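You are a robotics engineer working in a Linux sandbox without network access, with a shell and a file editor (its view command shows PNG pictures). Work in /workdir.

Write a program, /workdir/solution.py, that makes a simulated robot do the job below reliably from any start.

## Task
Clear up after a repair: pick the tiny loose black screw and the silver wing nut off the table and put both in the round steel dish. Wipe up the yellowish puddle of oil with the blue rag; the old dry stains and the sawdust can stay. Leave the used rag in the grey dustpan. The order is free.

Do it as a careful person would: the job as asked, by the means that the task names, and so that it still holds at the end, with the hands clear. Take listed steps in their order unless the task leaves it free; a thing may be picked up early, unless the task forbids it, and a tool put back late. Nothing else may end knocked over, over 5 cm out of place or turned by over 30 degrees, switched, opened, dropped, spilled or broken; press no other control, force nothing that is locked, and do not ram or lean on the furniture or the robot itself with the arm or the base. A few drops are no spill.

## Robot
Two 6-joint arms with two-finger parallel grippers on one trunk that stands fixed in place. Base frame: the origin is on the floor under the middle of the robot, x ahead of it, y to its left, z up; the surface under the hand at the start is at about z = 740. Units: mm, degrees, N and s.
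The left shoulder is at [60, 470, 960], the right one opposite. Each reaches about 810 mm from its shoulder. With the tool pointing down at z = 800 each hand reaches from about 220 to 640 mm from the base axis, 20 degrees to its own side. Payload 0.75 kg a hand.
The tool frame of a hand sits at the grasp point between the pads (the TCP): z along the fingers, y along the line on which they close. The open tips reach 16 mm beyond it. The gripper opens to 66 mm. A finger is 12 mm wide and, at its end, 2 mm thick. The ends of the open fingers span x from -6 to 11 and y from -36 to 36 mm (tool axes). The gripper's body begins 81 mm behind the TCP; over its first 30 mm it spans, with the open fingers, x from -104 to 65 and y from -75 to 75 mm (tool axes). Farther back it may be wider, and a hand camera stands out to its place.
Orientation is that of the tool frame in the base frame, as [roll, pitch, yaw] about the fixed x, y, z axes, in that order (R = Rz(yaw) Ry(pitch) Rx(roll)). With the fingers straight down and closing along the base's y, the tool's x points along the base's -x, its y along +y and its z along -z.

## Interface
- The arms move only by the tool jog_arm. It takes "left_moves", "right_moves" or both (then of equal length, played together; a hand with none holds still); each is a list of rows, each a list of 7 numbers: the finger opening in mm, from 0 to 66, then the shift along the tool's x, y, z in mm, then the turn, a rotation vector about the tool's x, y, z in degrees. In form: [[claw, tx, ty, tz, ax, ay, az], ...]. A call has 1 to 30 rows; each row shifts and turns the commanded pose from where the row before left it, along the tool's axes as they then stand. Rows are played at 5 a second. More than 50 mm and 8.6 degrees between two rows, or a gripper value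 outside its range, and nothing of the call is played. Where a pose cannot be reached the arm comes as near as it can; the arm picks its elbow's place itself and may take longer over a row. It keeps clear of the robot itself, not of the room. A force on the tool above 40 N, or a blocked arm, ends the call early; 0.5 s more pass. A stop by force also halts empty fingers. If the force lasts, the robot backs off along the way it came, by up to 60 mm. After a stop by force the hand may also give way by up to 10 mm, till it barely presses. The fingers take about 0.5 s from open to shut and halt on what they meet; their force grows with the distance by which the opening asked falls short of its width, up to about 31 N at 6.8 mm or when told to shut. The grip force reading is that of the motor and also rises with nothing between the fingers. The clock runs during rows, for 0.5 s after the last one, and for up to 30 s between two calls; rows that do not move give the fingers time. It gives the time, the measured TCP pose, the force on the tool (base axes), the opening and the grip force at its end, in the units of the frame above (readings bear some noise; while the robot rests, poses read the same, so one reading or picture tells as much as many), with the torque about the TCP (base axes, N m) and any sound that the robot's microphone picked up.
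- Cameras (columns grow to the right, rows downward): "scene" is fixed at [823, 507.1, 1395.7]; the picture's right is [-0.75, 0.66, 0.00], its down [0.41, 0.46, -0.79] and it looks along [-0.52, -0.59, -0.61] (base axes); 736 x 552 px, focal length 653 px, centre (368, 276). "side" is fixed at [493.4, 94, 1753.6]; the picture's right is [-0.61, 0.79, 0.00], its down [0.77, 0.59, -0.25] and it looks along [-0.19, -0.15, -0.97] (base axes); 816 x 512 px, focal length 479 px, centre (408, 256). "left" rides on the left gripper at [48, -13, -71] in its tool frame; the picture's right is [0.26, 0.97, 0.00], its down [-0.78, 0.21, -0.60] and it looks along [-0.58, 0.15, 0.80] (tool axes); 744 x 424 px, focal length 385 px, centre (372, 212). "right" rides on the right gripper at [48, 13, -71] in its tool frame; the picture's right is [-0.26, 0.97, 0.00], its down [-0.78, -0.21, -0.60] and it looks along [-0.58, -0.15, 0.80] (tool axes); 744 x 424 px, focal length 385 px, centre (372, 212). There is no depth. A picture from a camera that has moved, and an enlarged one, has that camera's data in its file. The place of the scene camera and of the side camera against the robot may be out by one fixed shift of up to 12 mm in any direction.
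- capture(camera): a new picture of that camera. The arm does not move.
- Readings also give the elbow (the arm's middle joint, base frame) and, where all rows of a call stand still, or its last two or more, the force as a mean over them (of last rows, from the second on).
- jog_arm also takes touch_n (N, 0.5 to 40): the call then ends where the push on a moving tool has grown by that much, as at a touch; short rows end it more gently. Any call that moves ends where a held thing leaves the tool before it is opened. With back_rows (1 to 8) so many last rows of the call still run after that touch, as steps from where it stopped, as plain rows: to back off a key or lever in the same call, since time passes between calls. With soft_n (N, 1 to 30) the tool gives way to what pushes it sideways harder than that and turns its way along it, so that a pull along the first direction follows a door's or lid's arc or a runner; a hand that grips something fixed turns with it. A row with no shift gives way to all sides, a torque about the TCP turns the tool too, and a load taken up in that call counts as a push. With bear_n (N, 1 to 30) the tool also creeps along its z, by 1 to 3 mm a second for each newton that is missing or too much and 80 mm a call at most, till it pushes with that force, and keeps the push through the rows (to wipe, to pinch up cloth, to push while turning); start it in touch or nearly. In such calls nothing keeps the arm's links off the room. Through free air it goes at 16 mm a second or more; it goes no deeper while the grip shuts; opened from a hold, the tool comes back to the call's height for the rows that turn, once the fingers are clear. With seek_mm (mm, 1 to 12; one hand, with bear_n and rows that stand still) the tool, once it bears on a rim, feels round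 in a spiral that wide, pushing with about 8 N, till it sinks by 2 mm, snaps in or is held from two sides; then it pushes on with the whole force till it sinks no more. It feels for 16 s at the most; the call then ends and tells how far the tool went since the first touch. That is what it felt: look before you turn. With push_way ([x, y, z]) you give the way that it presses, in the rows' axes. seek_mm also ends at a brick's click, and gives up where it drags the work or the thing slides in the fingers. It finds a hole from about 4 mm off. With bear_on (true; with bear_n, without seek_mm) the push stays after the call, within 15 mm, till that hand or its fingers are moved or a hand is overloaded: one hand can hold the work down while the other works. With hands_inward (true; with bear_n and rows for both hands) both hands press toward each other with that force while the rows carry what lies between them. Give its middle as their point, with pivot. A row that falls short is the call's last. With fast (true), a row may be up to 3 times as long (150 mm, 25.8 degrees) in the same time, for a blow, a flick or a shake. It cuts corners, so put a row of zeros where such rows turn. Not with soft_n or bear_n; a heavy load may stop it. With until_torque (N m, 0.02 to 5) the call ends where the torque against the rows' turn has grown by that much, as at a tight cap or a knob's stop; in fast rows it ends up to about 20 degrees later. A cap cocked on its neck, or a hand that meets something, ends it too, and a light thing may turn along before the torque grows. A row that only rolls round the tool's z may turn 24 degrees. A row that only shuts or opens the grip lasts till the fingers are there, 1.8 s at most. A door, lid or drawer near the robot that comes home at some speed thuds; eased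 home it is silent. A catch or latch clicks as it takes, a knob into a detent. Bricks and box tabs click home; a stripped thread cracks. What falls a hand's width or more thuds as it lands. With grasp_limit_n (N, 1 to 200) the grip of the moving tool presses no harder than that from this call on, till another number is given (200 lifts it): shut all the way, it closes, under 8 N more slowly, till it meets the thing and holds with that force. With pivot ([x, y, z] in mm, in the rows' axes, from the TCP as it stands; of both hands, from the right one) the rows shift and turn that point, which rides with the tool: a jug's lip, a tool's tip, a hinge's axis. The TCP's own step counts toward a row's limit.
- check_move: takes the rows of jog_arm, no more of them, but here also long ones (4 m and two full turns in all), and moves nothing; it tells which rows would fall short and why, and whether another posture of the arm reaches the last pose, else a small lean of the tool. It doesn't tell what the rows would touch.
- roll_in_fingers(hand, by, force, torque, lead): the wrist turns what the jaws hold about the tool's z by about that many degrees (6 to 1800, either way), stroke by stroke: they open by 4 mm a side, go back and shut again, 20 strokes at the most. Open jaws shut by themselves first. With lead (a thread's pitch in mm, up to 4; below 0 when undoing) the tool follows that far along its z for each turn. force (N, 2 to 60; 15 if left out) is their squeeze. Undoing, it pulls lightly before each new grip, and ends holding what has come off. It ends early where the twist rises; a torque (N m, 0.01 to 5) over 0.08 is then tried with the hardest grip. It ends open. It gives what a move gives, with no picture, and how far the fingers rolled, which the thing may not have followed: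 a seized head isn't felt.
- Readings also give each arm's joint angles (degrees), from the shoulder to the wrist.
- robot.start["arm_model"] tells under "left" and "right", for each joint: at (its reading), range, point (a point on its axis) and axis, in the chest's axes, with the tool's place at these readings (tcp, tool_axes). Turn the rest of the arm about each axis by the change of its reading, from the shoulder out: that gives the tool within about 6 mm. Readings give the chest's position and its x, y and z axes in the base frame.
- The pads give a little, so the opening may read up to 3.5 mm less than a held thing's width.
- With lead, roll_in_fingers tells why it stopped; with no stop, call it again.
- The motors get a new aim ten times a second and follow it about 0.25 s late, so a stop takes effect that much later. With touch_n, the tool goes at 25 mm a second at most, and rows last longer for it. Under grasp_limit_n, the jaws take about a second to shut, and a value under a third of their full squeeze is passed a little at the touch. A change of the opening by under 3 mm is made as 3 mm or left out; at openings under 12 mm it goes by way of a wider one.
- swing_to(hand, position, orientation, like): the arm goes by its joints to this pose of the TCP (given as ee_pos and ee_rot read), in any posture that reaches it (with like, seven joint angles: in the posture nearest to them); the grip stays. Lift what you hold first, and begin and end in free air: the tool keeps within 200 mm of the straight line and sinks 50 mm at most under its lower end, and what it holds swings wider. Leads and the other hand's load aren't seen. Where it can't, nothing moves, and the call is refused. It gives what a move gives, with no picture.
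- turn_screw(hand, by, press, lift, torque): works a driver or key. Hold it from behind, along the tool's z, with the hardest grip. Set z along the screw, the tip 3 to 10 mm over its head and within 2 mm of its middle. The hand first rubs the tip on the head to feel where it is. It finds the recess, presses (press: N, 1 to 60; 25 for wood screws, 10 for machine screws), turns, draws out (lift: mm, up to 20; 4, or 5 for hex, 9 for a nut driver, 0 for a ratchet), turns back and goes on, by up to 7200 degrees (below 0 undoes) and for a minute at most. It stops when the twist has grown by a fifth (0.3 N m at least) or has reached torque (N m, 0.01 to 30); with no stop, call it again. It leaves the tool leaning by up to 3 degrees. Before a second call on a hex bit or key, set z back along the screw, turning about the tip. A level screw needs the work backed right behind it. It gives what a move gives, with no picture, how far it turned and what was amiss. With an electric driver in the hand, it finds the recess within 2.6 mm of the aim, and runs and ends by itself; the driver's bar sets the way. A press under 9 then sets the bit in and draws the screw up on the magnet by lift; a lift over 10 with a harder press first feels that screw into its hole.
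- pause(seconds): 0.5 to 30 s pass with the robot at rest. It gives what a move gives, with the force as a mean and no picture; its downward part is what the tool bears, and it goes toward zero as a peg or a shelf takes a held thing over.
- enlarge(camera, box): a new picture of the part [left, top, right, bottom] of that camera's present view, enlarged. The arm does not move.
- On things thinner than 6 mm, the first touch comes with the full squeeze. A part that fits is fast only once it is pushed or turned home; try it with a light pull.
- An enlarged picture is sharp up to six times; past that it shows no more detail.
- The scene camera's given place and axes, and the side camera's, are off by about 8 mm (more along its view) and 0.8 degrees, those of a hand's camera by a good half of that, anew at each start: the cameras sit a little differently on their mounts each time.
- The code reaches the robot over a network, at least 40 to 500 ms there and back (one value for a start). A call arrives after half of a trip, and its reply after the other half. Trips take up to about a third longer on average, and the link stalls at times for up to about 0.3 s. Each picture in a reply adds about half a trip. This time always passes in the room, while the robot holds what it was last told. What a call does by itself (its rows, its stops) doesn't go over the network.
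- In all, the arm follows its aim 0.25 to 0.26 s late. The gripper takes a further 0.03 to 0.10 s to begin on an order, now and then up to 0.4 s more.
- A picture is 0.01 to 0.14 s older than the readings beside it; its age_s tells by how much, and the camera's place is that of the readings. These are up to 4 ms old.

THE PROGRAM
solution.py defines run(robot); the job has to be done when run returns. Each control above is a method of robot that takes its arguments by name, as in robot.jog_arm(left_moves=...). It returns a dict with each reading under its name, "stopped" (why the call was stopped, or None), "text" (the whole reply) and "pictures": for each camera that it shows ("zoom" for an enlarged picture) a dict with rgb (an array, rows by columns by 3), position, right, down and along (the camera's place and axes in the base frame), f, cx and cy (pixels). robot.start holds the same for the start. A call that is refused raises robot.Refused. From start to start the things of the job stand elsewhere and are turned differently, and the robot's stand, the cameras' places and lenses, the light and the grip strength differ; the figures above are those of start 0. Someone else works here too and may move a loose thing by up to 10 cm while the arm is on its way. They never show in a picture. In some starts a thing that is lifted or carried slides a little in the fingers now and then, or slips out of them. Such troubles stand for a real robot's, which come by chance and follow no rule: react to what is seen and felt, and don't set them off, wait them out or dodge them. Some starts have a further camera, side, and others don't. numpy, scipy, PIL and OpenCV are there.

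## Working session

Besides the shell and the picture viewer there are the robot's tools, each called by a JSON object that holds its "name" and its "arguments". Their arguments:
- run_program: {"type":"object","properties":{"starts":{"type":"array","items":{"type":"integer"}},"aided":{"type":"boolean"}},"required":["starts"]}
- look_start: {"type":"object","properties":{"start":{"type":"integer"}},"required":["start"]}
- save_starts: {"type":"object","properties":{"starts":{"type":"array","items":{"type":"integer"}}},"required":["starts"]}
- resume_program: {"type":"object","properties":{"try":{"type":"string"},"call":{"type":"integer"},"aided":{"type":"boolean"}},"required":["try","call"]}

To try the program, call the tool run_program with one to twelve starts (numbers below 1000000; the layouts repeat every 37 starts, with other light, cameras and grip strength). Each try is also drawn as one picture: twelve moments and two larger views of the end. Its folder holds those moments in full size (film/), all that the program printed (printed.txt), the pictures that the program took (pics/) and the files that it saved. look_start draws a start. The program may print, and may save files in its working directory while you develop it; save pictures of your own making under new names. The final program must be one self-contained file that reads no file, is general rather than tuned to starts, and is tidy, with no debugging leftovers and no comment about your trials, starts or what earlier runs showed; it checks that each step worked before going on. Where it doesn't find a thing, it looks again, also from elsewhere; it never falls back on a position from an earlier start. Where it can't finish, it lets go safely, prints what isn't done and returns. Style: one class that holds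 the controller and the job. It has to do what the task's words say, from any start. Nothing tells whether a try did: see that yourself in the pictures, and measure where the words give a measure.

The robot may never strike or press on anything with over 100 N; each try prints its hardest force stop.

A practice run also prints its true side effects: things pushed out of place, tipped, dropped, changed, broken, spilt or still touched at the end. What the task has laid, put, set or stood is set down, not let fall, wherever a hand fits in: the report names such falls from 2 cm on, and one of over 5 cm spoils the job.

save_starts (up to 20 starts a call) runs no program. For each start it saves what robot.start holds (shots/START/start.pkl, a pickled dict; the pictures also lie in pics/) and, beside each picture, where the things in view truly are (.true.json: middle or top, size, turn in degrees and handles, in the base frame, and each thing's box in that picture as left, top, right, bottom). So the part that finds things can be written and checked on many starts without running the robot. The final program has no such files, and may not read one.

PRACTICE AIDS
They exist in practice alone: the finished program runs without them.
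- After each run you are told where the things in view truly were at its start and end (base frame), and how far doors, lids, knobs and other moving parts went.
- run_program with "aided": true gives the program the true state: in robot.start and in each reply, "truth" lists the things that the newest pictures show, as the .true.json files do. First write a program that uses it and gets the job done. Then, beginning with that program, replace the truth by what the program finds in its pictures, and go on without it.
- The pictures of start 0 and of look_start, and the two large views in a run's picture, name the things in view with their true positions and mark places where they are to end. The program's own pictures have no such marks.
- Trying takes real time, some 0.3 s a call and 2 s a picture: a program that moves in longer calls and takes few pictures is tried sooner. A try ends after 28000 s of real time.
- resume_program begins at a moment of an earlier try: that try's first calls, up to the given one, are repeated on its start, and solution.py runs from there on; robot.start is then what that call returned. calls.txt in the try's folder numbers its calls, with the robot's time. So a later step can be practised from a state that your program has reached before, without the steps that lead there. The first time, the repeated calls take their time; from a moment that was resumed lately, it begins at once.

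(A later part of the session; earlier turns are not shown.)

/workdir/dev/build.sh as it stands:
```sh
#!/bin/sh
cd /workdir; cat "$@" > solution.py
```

```bash
cd /workdir; sed -n 720,1100p dev/core.py; cat dev/devcls.py
```

```text
        for span in (12, 5, 2, 0.8, 0.3):
            shifts, image = lattice(shift, span, 13), np.exp(blur(shade, 0.7 + span / 3))
            inside, outside = (
                sample(image, project(view, position + (points + aside * outward - shifts[:, None]) @ rotation.T))
                for aside in (-0.25 - span / 6, 0.25 + span / 6))
            shift = shifts[(outside - inside).sum(1).argmax()]
        self.mount[hand] = shift

    def calibrate(self, views):
        """Find the errors of arms and cameras by making all views agree on the table's speckle."""
        for hand in HANDS:
            self.calibrate_mount(hand, [view for view in views if view.camera == hand])
        step = 1.25
        grid = plane_grid(BENCH, step, TABLE)
        spread = np.concatenate([[3, 1, 1, 5, 1.5, 4, 2, 2, 3, 0.4, 0.4, 0.4] if name in HANDS else [0.6] * 3 + [9] * 3
                                 for name in self.error])
        cuts = np.cumsum([len(error) for error in self.error.values()])[:-1]

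        def misfit(errors):
            self.error = dict(zip(self.error, np.split(errors, cuts)))
            terms = [errors / spread]
            for view in views:
                self.correct(view)
                if view.camera in HANDS:
                    terms.append((self.pose(view.camera, view.joints)[0] - view.read[0]) / 10)
            for a, b, in_a, in_b in links:
                terms.append((project(b, on_plane(a, in_a, TABLE)) - in_b).ravel() / 2)
                terms.append((project(a, on_plane(b, in_b, TABLE)) - in_a).ravel() / 2)
            return np.concatenate(terms)

        for reach in (44, 36, 8):
            grains = [grain(self.correct(view), grid) for view in views]
            links = []
            for i, a in enumerate(views):
                for j, b in enumerate(views[:i]):
                    pairs = match_grain(grains[i], grains[j], reach)
                    if pairs is not None:
                        spots = grid[0, 0] + np.insert(pairs * step, 2, 0, axis=2)
                        links.append((a, b, project(a, spots[:, 0]), project(b, spots[:, 1])))
            start = np.concatenate(list(self.error.values()))
            misfit(least_squares(misfit, start, loss='soft_l1', x_scale=spread, max_nfev=15).x)
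        for camera, white in self.white.items():
            table = np.vstack([sample(view.rgb, project(view, grid))[bare]
                               for view, (_, bare) in zip(views, grains) if view.camera == camera])
            if len(table):
                white[:] = np.log(np.median(table, axis=0) + 3)
        self.overview = {view.camera: view for view in views}
        self.links = links

    # Finding things

    def candidates(self, name, views, box):
        """The likeliest places of a rigid thing in this part of the bench."""
        if name in PARTS:
            grid = plane_grid(box, 1.5, TABLE + 6)
            merit = specks(views, grid, name == 'screw') * self.could_lie_at(name, grid)
            seeds = grid[merit > 0][np.argsort(-merit[merit > 0])[:10]]
            return fit_shape(name, views, [at_height(seed, self.support(seed)) for seed in seeds], 12)
        counts = np.ceil(np.subtract(box[2:], box[:2]) / 220)
        span = np.max(np.subtract(box[2:], box[:2]) / counts) / 2
        return fit_shape(name, views, plane_grid(box, 2 * span, TABLE).reshape(-1, 3) + [span, span, 0], span)

    def detect(self, name, views, box):
        """Look for a thing in this part of the bench and remember it. Returns it, or None."""
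        if name == 'rag':
            thing = self.detect_rag(views, box)
        else:
            fits = self.candidates(name, views, box)
            if name in PARTS:
                thing = next(filter(None, (self.confirm(name, fit.position, 9) for fit in fits)), None)
            else:
                thing = next((fit for fit in fits if fit.score > SHAPES[name].sure), None)
        if thing:
            self.things[name] = thing
        return thing

    def confirm(self, name, place, span):
        """The part, if enlarged views show it within span of this place."""
        views = self.observe(place, span + 24)
        part = examine(name, views, place, span) if len(views) > 1 else None
        return part if part and part.score > SHAPES[name].sure else None

    def could_lie_at(self, name, points):
        near = np.min([apart(points, self.chain[hand].shoulder) for hand in HANDS], 0) < 730
        other = [apart(points, self.things[part].position) > 12 for part in PARTS if part != name and part in self.things]
        return np.all([near, points[..., 0] > PLANK_FRONT, *other], 0)

    def detect_rag(self, views, box):
        step = 3.0
        grid = plane_grid(box, step, TABLE + 10)
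        cloth = ndimage.binary_fill_holes(largest(colour_maps(views, grid)[0] > 0.55))
        if cloth.sum() * step ** 2 < 3000:
            return None
        depth = ndimage.distance_transform_edt(np.pad(cloth, 1))[1:-1, 1:-1] * step
        return SimpleNamespace(position=grid[cloth].mean(0), points=grid[cloth], depth=depth[cloth])

    def find(self, name):
        """See a thing afresh: first where it last was, then all over the bench, from one set of places and another."""
        last = self.things.pop(name, None)
        if last and name in PARTS and (part := self.confirm(name, at_height(last.position, self.support(last.position)), 14)):
            self.things[name] = part
            return part
        if last:
            radius = 250 if name == 'rag' else 120
            extent = radius + (0 if name == 'rag' else SHAPES[name].size / 2)
            if self.detect(name, self.observe(last.position, extent), square(last.position, radius)):
                return self.things[name]
        for stations in (SURVEY, SEARCH):
            if self.detect(name, self.tour(stations), BENCH):
                return self.things[name]
        return None

    def has_moved(self, name):
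        """Whether the dish or the dustpan is now somewhere else."""
        last = self.things[name]
        views = self.observe(last.position, 110 + SHAPES[name].size / 2)
        still = fit_shape(name, views, [last.position], SHAPES[name].step)[0]
        now = self.detect(name, views, square(last.position, 110))
        if now and apart(now.position, last.position) > 8 and now.merit > 1.6 * still.merit:
            return True
        self.things[name] = last
        return False

    def detect_oil(self, views):
        """Update the points where there is oil. The first time, that is the largest oily patch on the table."""
        if self.puddle is None:
            grid = plane_grid(BENCH, 2.0, TABLE)
            patch = largest((colour_maps(views, grid)[1] > 0.17) & (self.footing(grid) > 0))
            if patch.sum() > 100:
                self.puddle = self.oil = grid[patch]
        else:
            grid = plane_grid(square(self.puddle.mean(0), 110), 2.0, TABLE)
            _, oil, seen = colour_maps(views, grid)
            distance = apart(grid[:, :, None], self.puddle[::7]).min(2)
            left = ndimage.binary_opening((oil > np.where(distance < 8, 0.1, 0.17)) & (distance < 50), np.ones((2, 2)))
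            hidden = ~seen & (apart(grid[:, :, None], self.oil[::3]).min(2, initial=np.inf) < 3)
            self.oil = grid[left | hidden]

    # Carrying

    def carry(self, hand, name, planner):
        """Take a held thing to above the place that the planner gives. Returns that place, or None."""
        for _ in range(4):
            place = self.holds(hand) and planner()
            if not place:
                break
            arrived = self.travel(hand, at_height(place.position, CARRY[name]), place.rotation, CARRY[name], step=25)
            self.things[name].position = at_height(self.pose(hand)[0], TABLE)
            if arrived and self.holds(hand):
                return place
        return None

    def set_down(self, hand, name, place):
        """Lower the held thing till it stands, open the fingers and lift them off."""
        self.move(hand, (place.position + 9 * UP, place.rotation), step=12, free=False)
        self.touch_down(hand, place, 2, 3)
        self.synchronise(hand)
        spot = self.pose(hand)[0] - place.offset
        self.things[name].position = at_height(spot, self.support(spot))
        self.grip(hand, RELEASE[name])
        self.move(hand, (self.pose(hand)[0] + 30 * UP, place.rotation), step=10)

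    def put_on_table(self, hand, name, shared):
        place = self.carry(hand, name, lambda: self.plan_on_table(hand, name, shared))
        if place:
            self.set_down(hand, name, place)

    def let_go(self, hand, name):
        """Set down on free table whatever the hand still holds, and take the hand away."""
        self.put_on_table(hand, name, shared=False)
        if self.gap[hand] == 0:
            self.grip(hand, RELEASE[name])
        self.park(hand)

    # The screw and the wing nut

    def in_dish(self, name):
        return (name in self.things and 'dish' in self.things
                and apart(self.things[name].position, self.things['dish'].position) < 64)

    def sight(self, hand, name, span, like=None):
        """See a part again with the hand that is over it. Tells whether it is there."""
        place = self.things[name].position
        views = self.zoom(hand, place, span + SHAPES[name].size)
        part = examine(name, views, place, span, like) if views else None
        if part and part.score > 0.8 * SHAPES[name].sure:
            self.things[name] = part
        return self.things[name] is part

    def plan_grasp(self, hand, name):
        return self.plan(hand, self.things[name].position, 30, name, self.things[name].axis)

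    def pick_part(self, grasp, name):
        """Look at a part from close above, lower the fingers round it and lift it. Tells whether it came along."""
        hand = grasp.hand
        self.gap[hand] = 30.0
        if not (self.travel(hand, grasp.position + 80 * UP, grasp.rotation, CRUISE)
                and self.move(hand, (grasp.position + 32 * UP, grasp.rotation), step=12)
                and self.sight(hand, name, 9, self.things[name])):
            return False
        grasp = self.plan_grasp(hand, name) or grasp
        grasp.position = self.things[name].position + grasp.offset
        for _ in range(4):
            if not self.move(hand, *[(grasp.position + height * UP, grasp.rotation) for height in (36, 8)], step=8):
                return False
            along, across, _ = (grasp.position - self.pose(hand)[0]) * [1, 1, 0] @ grasp.rotation
            if abs(along) < 2 and abs(across) < 3.5:
                break
        self.touch_down(hand, grasp, 4 + 2 * min(self.misses[name], 3), 3.5 + min(self.misses[name], 3))
        self.synchronise(hand)
        self.grip(hand, 0)
        if self.holds(hand):
            self.move(hand, (grasp.position + 25 * UP, grasp.rotation), step=8)
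        self.misses[name] += not self.holds(hand)
        return self.holds(hand)

    def put_in_dish(self, hand, name):
        """Set the held part down in the dish, or for the other hand. Tells whether it is then seen in the dish."""
        for _ in range(3):
            place = self.carry(hand, name, lambda: self.plan_in_dish(hand, name))
            if not place:
                self.put_on_table(hand, name, shared=True)
                break
            if self.has_moved('dish') or not self.move(hand, (place.position + 10 * UP, place.rotation), step=10):
                continue
            if not self.has_moved('dish'):
                self.set_down(hand, name, place)
                return self.sight(hand, name, 12) and self.in_dish(name)
        return False

    def stow_part(self, name):
        """Put a part in the dish, by way of the other hand if need be."""
        for _ in range(9):
            if name not in self.things or 'dish' not in self.things or self.in_dish(name):
                break
            grasp = self.easiest((self.plan_grasp(hand, name) for hand in HANDS),
                                 lambda hand: self.plan_in_dish(hand, name))
            if not grasp:
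                break
            self.busy = grasp.hand
            seen = self.pick_part(grasp, name) and self.put_in_dish(grasp.hand, name)
            self.let_go(grasp.hand, name)
            if self.has_moved('dish') or not seen:
                part, released = self.things[name], self.in_dish(name)
                if not self.find(name) and released:
                    self.things[name] = part

    # The rag

    def plan_pinch(self, hand):
        rag = self.things['rag']
        merit = np.minimum(rag.depth, 35) - 0.5 * apart(rag.points, rag.position)
        merit -= 2 * np.maximum(apart(rag.points, self.chain[hand].shoulder) - 685, 0)
        merit -= 2 * np.maximum(30 - self.clearance(rag.points), 0)
        for i in np.argsort(-merit)[:400:40]:
            pinch = self.plan(hand, at_height(rag.points[i], self.support(rag.points[i]) + 2), 50)
            if pinch and rag.depth[i] > 8:
                pinch.cost += apart(rag.points[i], rag.position) / 10
                return pinch
        return None

    def pick_rag(self, pinch):
        """Pinch up a fold of the rag, if it still lies there. Tells whether it came along."""
        hand, spot = pinch.hand, pinch.position - pinch.offset
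        self.gap[hand] = 50.0
        if not (self.travel(hand, pinch.position + 60 * UP, pinch.rotation, CRUISE)
                and self.move(hand, (pinch.position + 25 * UP, pinch.rotation), step=12, free=False)):
            return False
        last = self.things['rag']
        rag = self.detect('rag', [self.look(hand), *self.observe(spot, 200)], square(spot, 200))
        if not rag or apart(rag.position, last.position) > 30:
            return False
        self.move(hand, (pinch.position + 8 * UP, pinch.rotation), step=10, free=False)
        self.touch_down(hand, pinch, 2 + 2 * min(self.misses['rag'], 3), 3 + 2 * min(self.misses['rag'], 3))
        self.grip(hand, 0)
        if self.holds(hand):
            self.move(hand, (pinch.position + 100 * UP, pinch.rotation), step=15)
        self.misses['rag'] += not self.holds(hand)
        return self.holds(hand)

    def is_wiped(self):
        return self.oil is not None and len(self.oil) < 3

    def plan_wipe(self, hand):
        return self.plan(hand, np.vstack([self.oil.mean(0), strokes(self.oil)]), 4)

    def plan_in_dustpan(self, hand):
        return self.plan(hand, at_height(self.things['dustpan'].position, TABLE + 18), RELEASE['rag'])

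    def wipe(self, hand):
        """Press the rag on the oil, sweep it to and fro, lift it aside and see what is left."""
        wiping = self.carry(hand, 'rag', lambda: self.plan_wipe(hand))
        if not wiping:
            return
        pressed = None
        if self.move(hand, (wiping.position + 9 * UP, wiping.rotation), step=20, free=False):
            pressed = self.touch_down(hand, wiping, 4, 3)
        if pressed is not None:
            path = strokes(self.oil) + wiping.offset
            self.move(hand, *[(at_height(spot, pressed[2]), wiping.rotation) for spot in (*path, *path[-2::-1])],
                      step=12, free=False)
        self.things['rag'].position = at_height(self.pose(hand)[0], TABLE)
        inward = at_height(self.chain[hand].shoulder - wiping.position, 0)
        wiping.position += inward * min(170 / np.linalg.norm(inward), 1 - 280 / np.linalg.norm(inward))
        if self.carry(hand, 'rag', lambda: wiping):
            self.detect_oil(self.observe(self.puddle.mean(0), 110))

    def put_in_dustpan(self, hand):
        """Set the rag down in the dustpan, or for the other hand."""
        for _ in range(3):
            place = self.carry(hand, 'rag', lambda: self.plan_in_dustpan(hand))
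            if not place:
                return self.put_on_table(hand, 'rag', shared=True)
            if not self.has_moved('dustpan'):
                return self.set_down(hand, 'rag', place)

    def is_discarded(self):
        return 'rag' in self.things and np.mean(self.in_dustpan(self.things['rag'].points)) > 0.9

    def use_rag(self):
        """Wipe up the oil and leave the rag in the dustpan, passing it between the hands if need be."""
        wipes = 0
        for _ in range(9):
            wet = self.oil is not None and not self.is_wiped() and wipes < 6
            if 'rag' not in self.things or (not wet and (self.is_discarded() or 'dustpan' not in self.things)):
                break
            pinch = self.easiest(map(self.plan_pinch, HANDS), self.plan_wipe if wet else self.plan_in_dustpan)
            if not pinch:
                break
            hand = self.busy = pinch.hand
            if self.pick_rag(pinch):
                while wet and self.holds(hand) and self.plan_wipe(hand):
                    self.wipe(hand)
                    wipes += 1
                    wet = not self.is_wiped() and wipes < 6
                if wet:
                    self.put_on_table(hand, 'rag', shared=True)
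                elif 'dustpan' in self.things:
                    self.put_in_dustpan(hand)
            self.let_go(hand, 'rag')
            if 'dustpan' in self.things:
                self.has_moved('dustpan')
            self.find('rag')
            if self.puddle is not None:
                self.detect_oil(self.observe(self.puddle.mean(0), 110))

    # The job

    def survey(self):
        for hand in HANDS:
            self.synchronise(hand)
            self.park(hand)
        views = self.tour(SURVEY)
        self.calibrate(views)
        for attempt in range(2):
            missing = [name for name in ('dish', 'dustpan', *PARTS, 'rag')
                       if name not in self.things and not self.detect(name, views, BENCH)]
            if self.puddle is None:
                self.detect_oil(views)
            if attempt or not (missing or self.puddle is None):
                break
            views = self.tour(SEARCH)

    def work(self):
        self.survey()
        for name in PARTS:
            self.stow_part(name)
        self.use_rag()
        undone = [f'the {name} is not in the dish' for name in PARTS if not self.in_dish(name)]
        undone += [] if self.is_wiped() else ['the oil is not wiped up']
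        undone += [] if self.is_discarded() else ['the rag is not in the dustpan']
        print('Not done: ' + '; '.join(undone) + '.' if undone else 'Done.')


def run(robot):
    Cleanup(robot).work()


import pickle, time, traceback, copy
TN={'screw':'hex socket screw','wing nut':'wing nut','dish':'steel parts dish','dustpan':'dustpan_top','rag':'shop rag'}
class Spy:
    def __init__(s,robot,dev): s._r=robot; s._d=dev; s.start=robot.start; s.Refused=robot.Refused
    def __getattr__(s,k):
        f=getattr(s._r,k)
        def g(**kw):
            r=f(**kw); s._d.note(r)
            if r.get('stopped'): s._d.log('   !!',k,r['stopped'][:110])
            return r
        return g
_fit_shape=fit_shape; _examine=examine
DEV=None
def _rest(name,f): return [L[0].pieces is f.pieces for L in SHAPES[name].lies].index(True)
def _err(name,f):
    tp=DEV.tp(name); return None if tp is None else (f.position-tp)[:2].round(0)
def fit_shape(name,views,seeds,span):
    fs=_fit_shape(name,views,seeds,span); d=DEV
    if not fs or not views or not d or span<9 or (len(views)<5 and name not in PARTS): return fs
    f=fs[0]
    d.log('   fit %s v%d.. n%d -> %s yaw %.0f rest %d score %.2f next %s | err %s'%(name,views[0].id,len(views),f.position.round(0),f.yaw,_rest(name,f),f.score,[round(float(g.score),2) for g in fs[1:] if apart(g.position,f.position)>10],_err(name,f)))
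    return fs
def examine(name,views,place,span,like=None):
    f=_examine(name,views,place,span,like); DEV.log('   ex %s v%d n%d %s -> %.2f r%d yaw %.0f d %s err %s'%(name,views[0].id,len(views),place.round(0),f.score,_rest(name,f),f.yaw,(f.position-place)[:2].round(0),_err(name,f))); return f
class Dev(Cleanup):
    def __init__(s, robot):
        global DEV; DEV=s
        s.f=open('log.txt','w'); s.shots=[]; s.T={}; s.fits=[]; s.tag=''; s.ex=[]
        super().__init__(Spy(robot,s)); s.note(robot.start)
    def note(s,r):
        for t in r.get('truth',[]) or []: s.T[t['name']+('_top' if 'top' in t else '')]=t
    def tp(s,name):
        t=s.T.get(TN[name]); return None if t is None else np.array(t.get('top',t.get('centre')),float)
    def log(s,*a): print(*a,file=s.f,flush=True)
    def look(s,camera,box=None):
        v=super().look(camera,box); v.tag=s.tag; v.id=len(s.shots); s.shots.append(v); v.gap=s.state.get(camera+'_finger_gap'); v.T=dict(s.T); return v
    def move(s,hand,*poses,**kw):
        ok=super().move(hand,*poses,**kw); p,R=s.pose(hand)
        if getattr(s,'quiet',None) is not None: s.quiet.append((p,s.state[hand+'_contact_force']))
        elif not ok or p[2]<830: s.log('%5.1f %s -> %s err %s lean %.0f F %s gap %.1f'%(s.state['clock'],hand,poses[-1][0].round(0),(p-poses[-1][0]).round(1),np.degrees(np.arccos(-R[2,2])),s.state[hand+'_contact_force'],s.state[hand+'_finger_gap']), '' if ok else 'FAILED')
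        return ok
    def grip(s,hand,gap):
        super().grip(hand,gap); s.log('%5.1f %s grip %s -> %.1f/%.1f %s'%(s.state['clock'],hand,gap,s.state[hand+'_finger_gap'],s.state[hand+'_gripper_force'],s.pose(hand)[0].round(1)))
    def touch_down(s,hand,place,depth,push):
        s.quiet=[]; r=super().touch_down(hand,place,depth,push); q=s.quiet; s.quiet=None
        s.log('%5.1f %s touch %s:'%(s.state['clock'],hand,place.position.round(0)),' '.join('%.1f/%.0fN'%(p[2]-place.position[2],F[2]) for p,F in q),'xy',(s.pose(hand)[0]-place.position)[:2].round(1),'F',s.state[hand+'_contact_force'],'' if r is not None else 'FAILED'); return r
    def has_moved(s,name):
        r=super().has_moved(name)
        if r: s.log('   MOVED',name)
        return r
    def detect_oil(s,views):
        super().detect_oil(views); s.log('   oil v%d..'%views[0].id,None if s.oil is None else (len(s.oil),s.oil.mean(0).round(0) if len(s.oil) else ''))
    def detect_rag(s,views,box):
        r=super().detect_rag(views,box); s.log('   rag v%d..'%views[0].id,r and (r.position.round(0),len(r.points)*9,round(float(np.mean(s.in_dustpan(r.points))),2)),s.tp('rag')); return r
    def calibrate(s,views):
        super().calibrate(views)
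        s.log('links',len(s.links),[sum(len(x) for a,b,x,y in s.links if a is v or b is v) for v in views],'res %.2f'%np.mean(np.concatenate([np.abs(project(b,on_plane(a,x,TABLE))-y).ravel() for a,b,x,y in s.links])))
        for k,v in s.error.items(): s.log(k,v,s.mount.get(k),np.exp(s.white[k]).round(0))
    def save(s):
        for v in s.shots: v.rgb=v.rgb.astype(np.uint8); del v.shade
        pickle.dump(dict(shots=s.shots,T=s.T,error=s.error,mount=s.mount,fits=s.fits,puddle=s.puddle),open('shots.pkl','wb'))
def _traced(n):
    f=getattr(Dev,n)
    def g(s,*a,**k):
        s.tag=n; s.log('%5.1f > %s %s'%(s.state['clock'],n,[x for x in a if isinstance(x,str)])); return f(s,*a,**k)
    setattr(Dev,n,g)
for _n in('pick_part','put_in_dish','set_down','let_go','find','pick_rag','wipe','put_in_dustpan','tour'): _traced(_n)
def run(robot):
    np.set_printoptions(precision=2,suppress=True,linewidth=200)
    c=Dev(robot)
    try: job(c)
    except Exception: c.log(traceback.format_exc()); raise
    finally: c.log('cpu %.0f'%time.process_time()); c.save()
def job(c): c.work()
```

```bash
cd /workdir; dev/build.sh dev/core.py dev/devcls.py; python -c "import solution"; ls runs
```

```text
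003_start0
004_start0
005_start10
005_start2
005_start3
006_start10
006_start12
006_start2
007_start2
009_start0
009_start29
010_start2
011_start1
011_start11
011_start14
011_start17
011_start20
011_start22
011_start4
011_start9
012_start0
012_start2
013_start10
013_start12
013_start3
014_start14
014_start29
014_start4
```

{"name": "run_program", "arguments": {"starts": [4,29,14,9], "aided": true}}

```text
start 4: the program ran to its end; ended at 355 s after 276 calls; force stops 1, the hardest at 40 N; side effects: none; picture: runs/015_start4/film.png
truly, at the start (base frame, mm): hex socket screw middle [398.0, -139.0, 748.0], turned 177.0 degrees; steel parts dish middle [627.0, 67.0, 761.0], turned -77.0 degrees; wing nut middle [451.0, -78.0, 750.0], turned -151.0 degrees; shop rag middle [597.0, 287.0, 751.0], its own corners [[625.0, 314.0, 741.0], [697.0, 254.0, 741.0], [606.0, 178.0, 765.0], [480.0, 330.0, 741.0]], 54% lying open; dustpan top [321.0, 342.0, 745.0], turned 90.0 degrees; dustpan middle [321.0, 304.0, 772.0], turned 90.0 degrees; lid middle [550.0, 520.0, 899.0], turned -90.0 degrees; nine-volt battery middle [650.0, -100.0, 764.0], turned -76.0 degrees; nine-volt battery middle [660.0, -50.0, 764.0], turned -111.0 degrees; multimeter dial middle [636.0, -240.0, 779.0], turned to -60.0 degrees (shut -60.0, open 60.0); multimeter middle [650.0, -240.0, 757.0], turned -90.0 degrees; paint tin middle [550.0, 520.0, 818.0], turned -90.0 degrees
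truly, at the end (base frame, mm): hex socket screw middle [604.0, 54.0, 758.0], turned -146.0 degrees; steel parts dish middle [627.0, 67.0, 761.0], turned -77.0 degrees; wing nut middle [646.0, 84.0, 764.0], turned -52.0 degrees; shop rag middle [334.0, 355.0, 758.0], its own corners [[287.0, 382.0, 745.0], [374.0, 311.0, 745.0], [318.0, 307.0, 744.0], [302.0, 350.0, 745.0]], 20% lying open; dustpan top [321.0, 342.0, 745.0], turned 90.0 degrees; lid middle [550.0, 520.0, 899.0], turned -90.0 degrees; dustpan middle [321.0, 304.0, 772.0], turned 90.0 degrees; paint tin middle [550.0, 520.0, 818.0], turned -90.0 degrees
truly, parts that move: multimeter dial turns from -60 (shut) to 60 (open) degrees: -60 at the start, -60 to -60 on the way, -60 at the end; degreaser bottle trigger turns from 0 (shut) to 20 (open) degrees: -0 at the start, -0 to -0 on the way, -0 at the end
Done.

start 29: the program ran to its end; ended at 325 s after 179 calls; force stops 0; side effects: none; picture: runs/015_start29/film.png
truly, at the start (base frame, mm): hex socket screw middle [215.0, -324.0, 748.0], turned -163.0 degrees; steel parts dish middle [618.0, -94.0, 761.0], turned -1.0 degrees; wing nut middle [507.0, -97.0, 750.0], turned -19.0 degrees; shop rag middle [597.0, 137.0, 751.0], its own corners [[625.0, 164.0, 741.0], [697.0, 104.0, 741.0], [606.0, 28.0, 765.0], [479.0, 180.0, 741.0]], 54% lying open; dustpan top [330.0, 240.0, 745.0], turned 90.0 degrees; dustpan middle [330.0, 202.0, 772.0], turned 90.0 degrees; lid middle [550.0, 370.0, 899.0], turned -90.0 degrees; paint tin middle [550.0, 370.0, 818.0], turned -90.0 degrees; nine-volt battery middle [650.0, -250.0, 764.0], turned -76.0 degrees; nine-volt battery middle [660.0, -200.0, 764.0], turned -111.0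 degrees; multimeter dial middle [636.0, -390.0, 779.0], turned to -60.0 degrees (shut -60.0, open 60.0); multimeter middle [650.0, -390.0, 757.0], turned -90.0 degrees
truly, at the end (base frame, mm): hex socket screw middle [630.0, -113.0, 758.0], turned -101.0 degrees; steel parts dish middle [618.0, -94.0, 761.0], turned -1.0 degrees; wing nut middle [607.0, -71.0, 764.0], turned 34.0 degrees; shop rag middle [332.0, 247.0, 757.0], its own corners [[334.0, 308.0, 745.0], [370.0, 232.0, 744.0], [264.0, 182.0, 748.0], [281.0, 267.0, 745.0]], 25% lying open; dustpan top [330.0, 240.0, 745.0], turned 90.0 degrees; lid middle [550.0, 370.0, 899.0], turned -90.0 degrees; paint tin middle [550.0, 370.0, 818.0], turned -90.0 degrees; dustpan middle [330.0, 202.0, 772.0], turned 90.0 degrees
truly, parts that move: multimeter dial turns from -60 (shut) to 60 (open) degrees: -60 at the start, -60 to -60 on the way, -60 at the end; degreaser bottle trigger turns from 0 (shut) to 20 (open) degrees: -0 at the start, -0 to -0 on the way, -0 at the end
Done.

start 14: the program ran to its end; ended at 265 s after 175 calls; force stops 0; side effects: none; picture: runs/015_start14/film.png
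truly, at the start (base frame, mm): hex socket screw middle [229.0, -139.0, 748.0], turned -20.0 degrees; steel parts dish middle [459.0, -109.0, 761.0], turned -87.0 degrees; wing nut middle [352.0, -78.0, 750.0], turned -138.0 degrees; shop rag middle [597.0, 237.0, 751.0], its own corners [[625.0, 264.0, 741.0], [697.0, 204.0, 741.0], [606.0, 128.0, 765.0], [480.0, 280.0, 741.0]], 54% lying open; dustpan top [320.0, 404.0, 745.0], turned -94.0 degrees; dustpan middle [323.0, 442.0, 772.0], turned -94.0 degrees; lid middle [550.0, 470.0, 899.0], turned -90.0 degrees; paint tin middle [550.0, 470.0, 818.0], turned -90.0 degrees; nine-volt battery middle [660.0, -100.0, 764.0], turned -111.0 degrees; nine-volt battery middle [650.0, -150.0, 764.0], turned -76.0 degrees; multimeter dial middle [636.0, -290.0, 779.0], turned to -60.0 degrees (shut -60.0, open 60.0)
truly, at the end (base frame, mm): hex socket screw middle [449.0, -87.0, 762.0], turned 13.0 degrees; steel parts dish middle [459.0, -109.0, 761.0], turned -87.0 degrees; wing nut middle [474.0, -130.0, 764.0], turned -156.0 degrees; shop rag middle [328.0, 403.0, 755.0], its own corners [[308.0, 425.0, 745.0], [420.0, 424.0, 746.0], [285.0, 316.0, 748.0], [284.0, 410.0, 745.0]], 30% lying open; dustpan top [320.0, 404.0, 745.0], turned -94.0 degrees; lid middle [550.0, 470.0, 899.0], turned -90.0 degrees; dustpan middle [323.0, 442.0, 772.0], turned -94.0 degrees; paint tin middle [550.0, 470.0, 818.0], turned -90.0 degrees
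truly, parts that move: multimeter dial turns from -60 (shut) to 60 (open) degrees: -60 at the start, -60 to -60 on the way, -60 at the end; degreaser bottle trigger turns from 0 (shut) to 20 (open) degrees: -0 at the start, -0 to -0 on the way, -0 at the end
Done.

start 9: the program ran to its end; ended at 368 s after 259 calls; force stops 0; side effects: none; picture: runs/015_start9/film.png
truly, at the start (base frame, mm): hex socket screw middle [472.0, -167.0, 748.0], turned -46.0 degrees; steel parts dish middle [642.0, 76.0, 761.0], turned 90.0 degrees; wing nut middle [575.0, -72.0, 750.0], turned -179.0 degrees; shop rag middle [647.0, 287.0, 751.0], its own corners [[675.0, 314.0, 741.0], [747.0, 254.0, 741.0], [656.0, 178.0, 765.0], [530.0, 330.0, 741.0]], 54% lying open; dustpan top [331.0, 412.0, 745.0], turned -101.0 degrees; dustpan middle [338.0, 449.0, 772.0], turned -101.0 degrees; lid middle [600.0, 520.0, 899.0], turned -90.0 degrees; nine-volt battery middle [700.0, -100.0, 764.0], turned -76.0 degrees; paint tin middle [600.0, 520.0, 818.0], turned -90.0 degrees; multimeter dial middle [686.0, -240.0, 779.0], turned to -60.0 degrees (shut -60.0, open 60.0); nine-volt battery middle [710.0, -50.0, 764.0], turned -111.0 degrees
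truly, at the end (base frame, mm): hex socket screw middle [632.0, 111.0, 758.0], turned 20.0 degrees; steel parts dish middle [642.0, 76.0, 761.0], turned 91.0 degrees; wing nut middle [644.0, 69.0, 759.0], turned 6.0 degrees; shop rag middle [337.0, 416.0, 757.0], its own corners [[309.0, 446.0, 744.0], [433.0, 459.0, 745.0], [338.0, 371.0, 745.0], [250.0, 378.0, 747.0]], 32% lying open; dustpan top [331.0, 412.0, 745.0], turned -101.0 degrees; dustpan middle [338.0, 449.0, 772.0], turned -101.0 degrees; lid middle [600.0, 520.0, 899.0], turned -90.0 degrees; paint tin middle [600.0, 520.0, 818.0], turned -90.0 degrees
truly, parts that move: multimeter dial turns from -60 (shut) to 60 (open) degrees: -60 at the start, -60 to -60 on the way, -60 at the end; degreaser bottle trigger turns from 0 (shut) to 20 (open) degrees: -0 at the start, -0 to -0 on the way, -0 at the end
Done.
```

```bash
cd /workdir; cut -c1-210 runs/015_start4/log.txt
```

```text
  9.0 > tour []
links 85 [1381, 1641, 261, 778, 1060, 454, 529, 488, 741, 1438, 1206, 542, 973, 1384] res 0.58
left [ 0.26  0.08  0.88 -0.59  0.05 -2.21  0.45  3.57  3.66 -0.71  0.19  0.02] [-2.2   0.2  -5.92] [178. 167. 156.]
right [ 0.42  0.13  0.14 -0.76  1.42  2.86  0.99 -3.33  2.3   0.05  0.59  0.03] [-5.12 -1.7   7.12] [202. 197. 187.]
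scene [ -0.69  -0.49  -1.07  -0.83  -1.54 -10.44] None [182. 180. 170.]
side [-0.18 -0.28  0.39 -4.22  1.53  1.41] None [170. 165. 157.]
   fit dish v0.. n14 -> [624.  68. 740.] yaw 0 rest 0 score 0.53 next [0.27, 0.24, 0.2] | err [-3.  1.]
   fit dustpan v0.. n14 -> [318. 344. 740.] yaw 90 rest 0 score 0.45 next [0.18, 0.13] | err [-3.  2.]
   fit wing nut v0.. n14 -> [448. -78. 740.] yaw 30 rest 0 score 0.50 next [0.33, 0.32, 0.29] | err [-4.  0.]
   ex wing nut v14 n4 [448. -78. 740.] -> 0.47 r0 yaw 30 d [0. 0.] err [-4.  0.]
   fit screw v0.. n14 -> [ 394. -139.  740.] yaw 0 rest 0 score 0.60 next [0.3, 0.28, 0.28] | err [-4.  0.]
   ex screw v18 n4 [ 394. -139.  740.] -> 0.57 r0 yaw 0 d [0. 0.] err [-4.  0.]
   rag v0.. (array([579., 283., 750.]), 24282, 0.0) [597. 287. 751.]
   oil v0.. (957, array([316.,  49., 740.]))
 81.0 > pick_part ['wing nut']
 88.1 right -> [448. -78. 788.] err [ 1.  -0.  -0.2] lean 0 F [3.0, 4.7, 4.4] gap 30.0 
   ex wing nut v22 n1 [448. -78. 740.] -> 0.09 r0 yaw 114 d [-6.  2.] err [-37. -49.]
 88.1 > let_go ['right', 'wing nut']
 99.0 > find ['wing nut']
   ex wing nut v27 n4 [448. -78. 740.] -> 0.07 r1 yaw 108 d [15. 16.] err [-16. -36.]
   fit wing nut v31.. n4 -> [474. -26. 740.] yaw 15 rest 0 score 0.49 next [0.21, 0.2, 0.11] | err [-4.  0.]
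   ex wing nut v35 n4 [474. -26. 740.] -> 0.45 r0 yaw 15 d [ 0. -0.] err [-4.  0.]
105.4 > pick_part ['wing nut']
112.9 right -> [471. -27. 789.] err [-0.6 -1.2 -2.1] lean 18 F [2.9, 4.5, 4.2] gap 30.0 
   ex wing nut v39 n1 [474. -26. 740.] -> 0.46 r0 yaw 18 d [ 2. -1.] err [-1. -1.]
114.6 right -> [473. -28. 765.] err [-1.1 -3.7 -4.5] lean 17 F [-14.2, -16.7, 5.3] gap 30.0 
116.9 right touch [473. -28. 757.]: 5.0/4N 3.2/5N 3.2/11N xy [0.5 2.5] F [7.5, 10.3, 10.7] 
118.8 right grip 0 -> 11.4/32.6 [474.9 -24.1 762.8]
120.0 right -> [473. -28. 782.] err [-0.6 -0.  -1.7] lean 18 F [16.0, 19.2, -8.1] gap 11.4 
120.0 > put_in_dish ['right', 'wing nut']
123.0 right -> [280. -20. 810.] err [-0.4  0.6  1.3] lean 0 F [8.1, 16.0, -6.0] gap 11.4 
123.0 > set_down ['right', 'wing nut']
124.3 right -> [280. -20. 765.] err [ 0.4  0.3 -0.6] lean 0 F [2.0, 4.2, 4.9] gap 11.4 
125.1 right touch [280. -20. 756.]: 6.8/11N xy [0.2 0.3] F [0.0, -3.2, 11.3] 
127.1 right grip 24 -> 24.3/0.1 [280.5 -19.2 763.2]
128.5 right -> [280. -19. 793.] err [1.  2.4 3.7] lean 1 F [-2.1, -2.8, -7.6] gap 24.3 
128.5 > let_go ['right', 'wing nut']
139.3 > find ['wing nut']
   ex wing nut v44 n4 [280. -20. 740.] -> 0.37 r0 yaw 63 d [-3. -6.] err [-5.  1.]
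143.1 > pick_part ['wing nut']
150.7 left -> [277. -26. 788.] err [ 1.1  0.  -1.2] lean 0 F [2.9, -6.5, 4.3] gap 30.0 
   ex wing nut v48 n1 [277. -26. 740.] -> 0.45 r0 yaw 63 d [-2. -1.] err [-7.  0.]
152.4 left -> [275. -27. 764.] err [-1.2  0.8 -1.5] lean 0 F [-0.1, 1.3, 5.1] gap 30.0 
153.9 left touch [275. -27. 756.]: 4.6/5N 1.6/10N xy [-0.2 -0.7] F [8.0, -20.3, 9.7] 
155.9 left grip 0 -> 11.8/32.7 [274.4 -26.6 758.1]
157.3 left -> [275. -27. 781.] err [0.6 0.1 1.7] lean 0 F [-1.1, 2.8, -9.1] gap 11.8 
157.3 > put_in_dish ['left', 'wing nut']
161.9 left -> [633.  91. 810.] err [-1.5  1.  -2.2] lean 33 F [-28.6, 19.0, 2.3] gap 11.8 
165.1 left -> [633.  91. 781.] err [ 0.6  0.  -0.2] lean 33 F [-26.8, 16.8, 6.0] gap 11.8 
165.1 > set_down ['left', 'wing nut']
166.2 left -> [633.  91. 780.] err [ 0.3  0.3 -1.4] lean 33 F [32.3, -22.4, -7.7] gap 11.8 
   !! jog_arm stopped in row 1 (left hand): the force on the tool passed its limit at 40 N (the readings are from after the 
167.6 left touch [633.  91. 771.]: 7.1/1N xy [-0.9 -0.1] F [-14.9, 10.2, 1.1] FAILED
169.6 left grip 24 -> 23.6/0.2 [631.6  90.2 778.2]
170.9 left -> [632.  90. 808.] err [-6.1  4.1 -5.5] lean 32 F [16.7, -11.6, -8.0] gap 23.6 
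   ex wing nut v55 n1 [638.  87. 754.] -> 0.45 r0 yaw 126 d [ 6. -2.] err [-2.  0.]
170.9 > let_go ['left', 'wing nut']
180.4 > pick_part ['screw']
187.1 right -> [ 394. -139.  788.] err [-1.9 -0.6 -2.8] lean 0 F [3.3, 2.7, 5.2] gap 30.0 
   ex screw v60 n1 [ 394. -139.  740.] -> 0.66 r0 yaw 0 d [0. 0.] err [-4.  0.]
188.8 right -> [ 394. -139.  764.] err [-0.2 -0.3 -1.1] lean 0 F [-0.1, 0.7, 4.3] gap 30.0 
190.3 right touch [ 394. -139.  756.]: 2.8/5N 1.9/9N xy [-0.7  0.2] F [-7.2, -9.6, 9.1] 
192.3 right grip 0 -> 6.1/33.1 [ 394.4 -138.7  758.3]
193.5 right -> [ 394. -139.  781.] err [0.8 0.5 0.9] lean 0 F [-1.8, -0.9, -8.1] gap 6.1 
193.5 > put_in_dish ['right', 'screw']
196.4 right -> [280. -20. 810.] err [1.  1.1 3.5] lean 1 F [-8.1, -16.4, 1.3] gap 6.1 
196.4 > set_down ['right', 'screw']
197.9 right -> [280. -20. 765.] err [-1.3 -1.8 -2.3] lean 0 F [-3.7, -7.5, 4.8] gap 6.1 
199.5 right touch [280. -20. 756.]: 4.5/4N 2.2/9N xy [0.7 1.3] F [6.1, 12.9, 9.2] 
201.2 right grip 20 -> 20.1/0.0 [280.9 -18.5 758.6]
202.6 right -> [281. -19. 789.] err [1.2 2.7 2.4] lean 0 F [-0.6, -1.6, -8.6] gap 20.1 
202.6 > let_go ['right', 'screw']
211.9 > find ['screw']
   ex screw v65 n4 [281. -19. 740.] -> 0.50 r0 yaw 0 d [0. 1.] err [-4.  1.]
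215.7 > pick_part ['screw']
223.1 left -> [281. -18. 788.] err [ 0.3 -0.9 -0.3] lean 0 F [2.7, -6.2, 5.3] gap 29.6 
   ex screw v69 n1 [281. -18. 740.] -> 0.60 r0 yaw 0 d [0. 0.] err [-4.  1.]
224.8 left -> [281. -18. 764.] err [0.6 0.2 0.4] lean 0 F [2.5, -6.7, 5.7] gap 29.6 
227.9 left touch [281. -18. 756.]: 6.7/4N 1.5/9N 2.4/5N 1.4/13N xy [ 0.7 -1.8] F [7.9, -15.9, 12.7] 
229.9 left grip 0 -> 6.8/32.6 [281.7 -20.  758.4]
231.1 left -> [281. -18. 781.] err [-1.1  3.3 -1.4] lean 1 F [0.8, -0.9, -9.2] gap 6.8 
231.1 > put_in_dish ['left', 'screw']
235.3 left -> [606.  54. 810.] err [ 2.3 -0.5  3.7] lean 40 F [-23.4, 16.0, 5.9] gap 6.8 
238.5 left -> [606.  54. 780.] err [ 2.3 -0.   3.3] lean 39 F [-18.9, 12.4, 6.2] gap 6.8 
238.5 > set_down ['left', 'screw']
239.6 left -> [606.  54. 779.] err [-1.4  0.9 -2.5] lean 39 F [5.0, -4.0, 4.0] gap 6.8 
240.4 left touch [606.  54. 770.]: 3.2/8N xy [-0.4 -0.1] F [-23.4, 15.3, 7.5] 
242.3 left grip 20 -> 19.8/0.1 [605.5  54.  773.3]
243.7 left -> [605.  54. 803.] err [-1.7  2.6 -5.2] lean 38 F [23.1, -15.9, -8.4] gap 19.8 
   ex screw v76 n1 [610.  48. 754.] -> 0.64 r2 yaw 130 d [-10.  10.] err [-4.  4.]
243.7 > let_go ['left', 'screw']
253.4 > pick_rag []
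259.5 left -> [578. 282. 818.] err [-1.9  1.1 -1.4] lean 0 F [5.9, -0.4, 6.9] gap 49.8 
260.6 left -> [578. 282. 783.] err [-1.5  0.1 -2.1] lean 1 F [6.8, -2.9, 5.0] gap 49.8 
   rag v81.. (array([588., 281., 750.]), 22536, 0.0) [597. 287. 751.]
263.0 left -> [578. 282. 766.] err [-1.5 -0.6 -2.6] lean 0 F [8.0, -3.2, 3.3] gap 49.8 
266.2 left touch [578. 282. 758.]: 1.6/4N 0.5/4N 1.4/-8N -1.1/9N xy [0.2 0.5] F [0.8, 0.2, 8.7] 
267.8 left grip 0 -> 1.5/32.8 [577.5 281.3 756.5]
269.7 > wipe ['left']
279.3 left -> [316.  49. 765.] err [-2.7 -1.8  0.1] lean 0 F [2.9, -4.8, 5.4] gap 1.5 
280.8 left touch [316.  49. 756.]: 6.1/8N 5.4/10N xy [-0.7 -1.6] F [-8.9, 10.5, 9.9] 
301.5 left -> [350.  18. 758.] err [ 0.7 -0.6  2. ] lean 0 F [-13.3, 21.6, 6.4] gap 1.5 
   oil v85.. (145, array([308.,  76., 740.]))
307.3 > wipe ['left']
314.2 left -> [308.  76. 765.] err [-0.3 -0.7  0. ] lean 0 F [2.7, -3.4, 5.7] gap 1.5 
314.9 left touch [308.  76. 756.]: 6.1/10N xy [ 0.2 -1.5] F [2.7, -2.4, 10.0] 
322.9 left -> [313.  97. 760.] err [ 0.5 -2.2  1.6] lean 0 F [9.8, -17.0, -6.6] gap 1.5 
   oil v88.. (0, '')
327.3 > put_in_dustpan ['left']
331.3 > set_down ['left', 'rag']
336.3 left -> [318. 344. 783.] err [ 0.6  0.6 -0.9] lean 0 F [4.4, -1.9, 7.5] gap 1.5 
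339.3 left touch [318. 344. 774.]: 3.1/7N 0.6/8N -1.3/7N -3.1/8N xy [-1.3  0.4] F [0.2, -2.2, 7.5] 
341.5 left grip 50 -> 50.5/0.1 [316.7 344.4 771.1]
342.9 left -> [317. 344. 801.] err [ 2.2 -1.   1. ] lean 0 F [-2.4, 2.4, -12.2] gap 50.5 
342.9 > let_go ['left', 'rag']
350.8 > find ['rag']
   rag v98.. (array([326., 372., 750.]), 6318, 1.0) [334. 355. 758.]
   oil v102.. (0, '')
cpu 53
```

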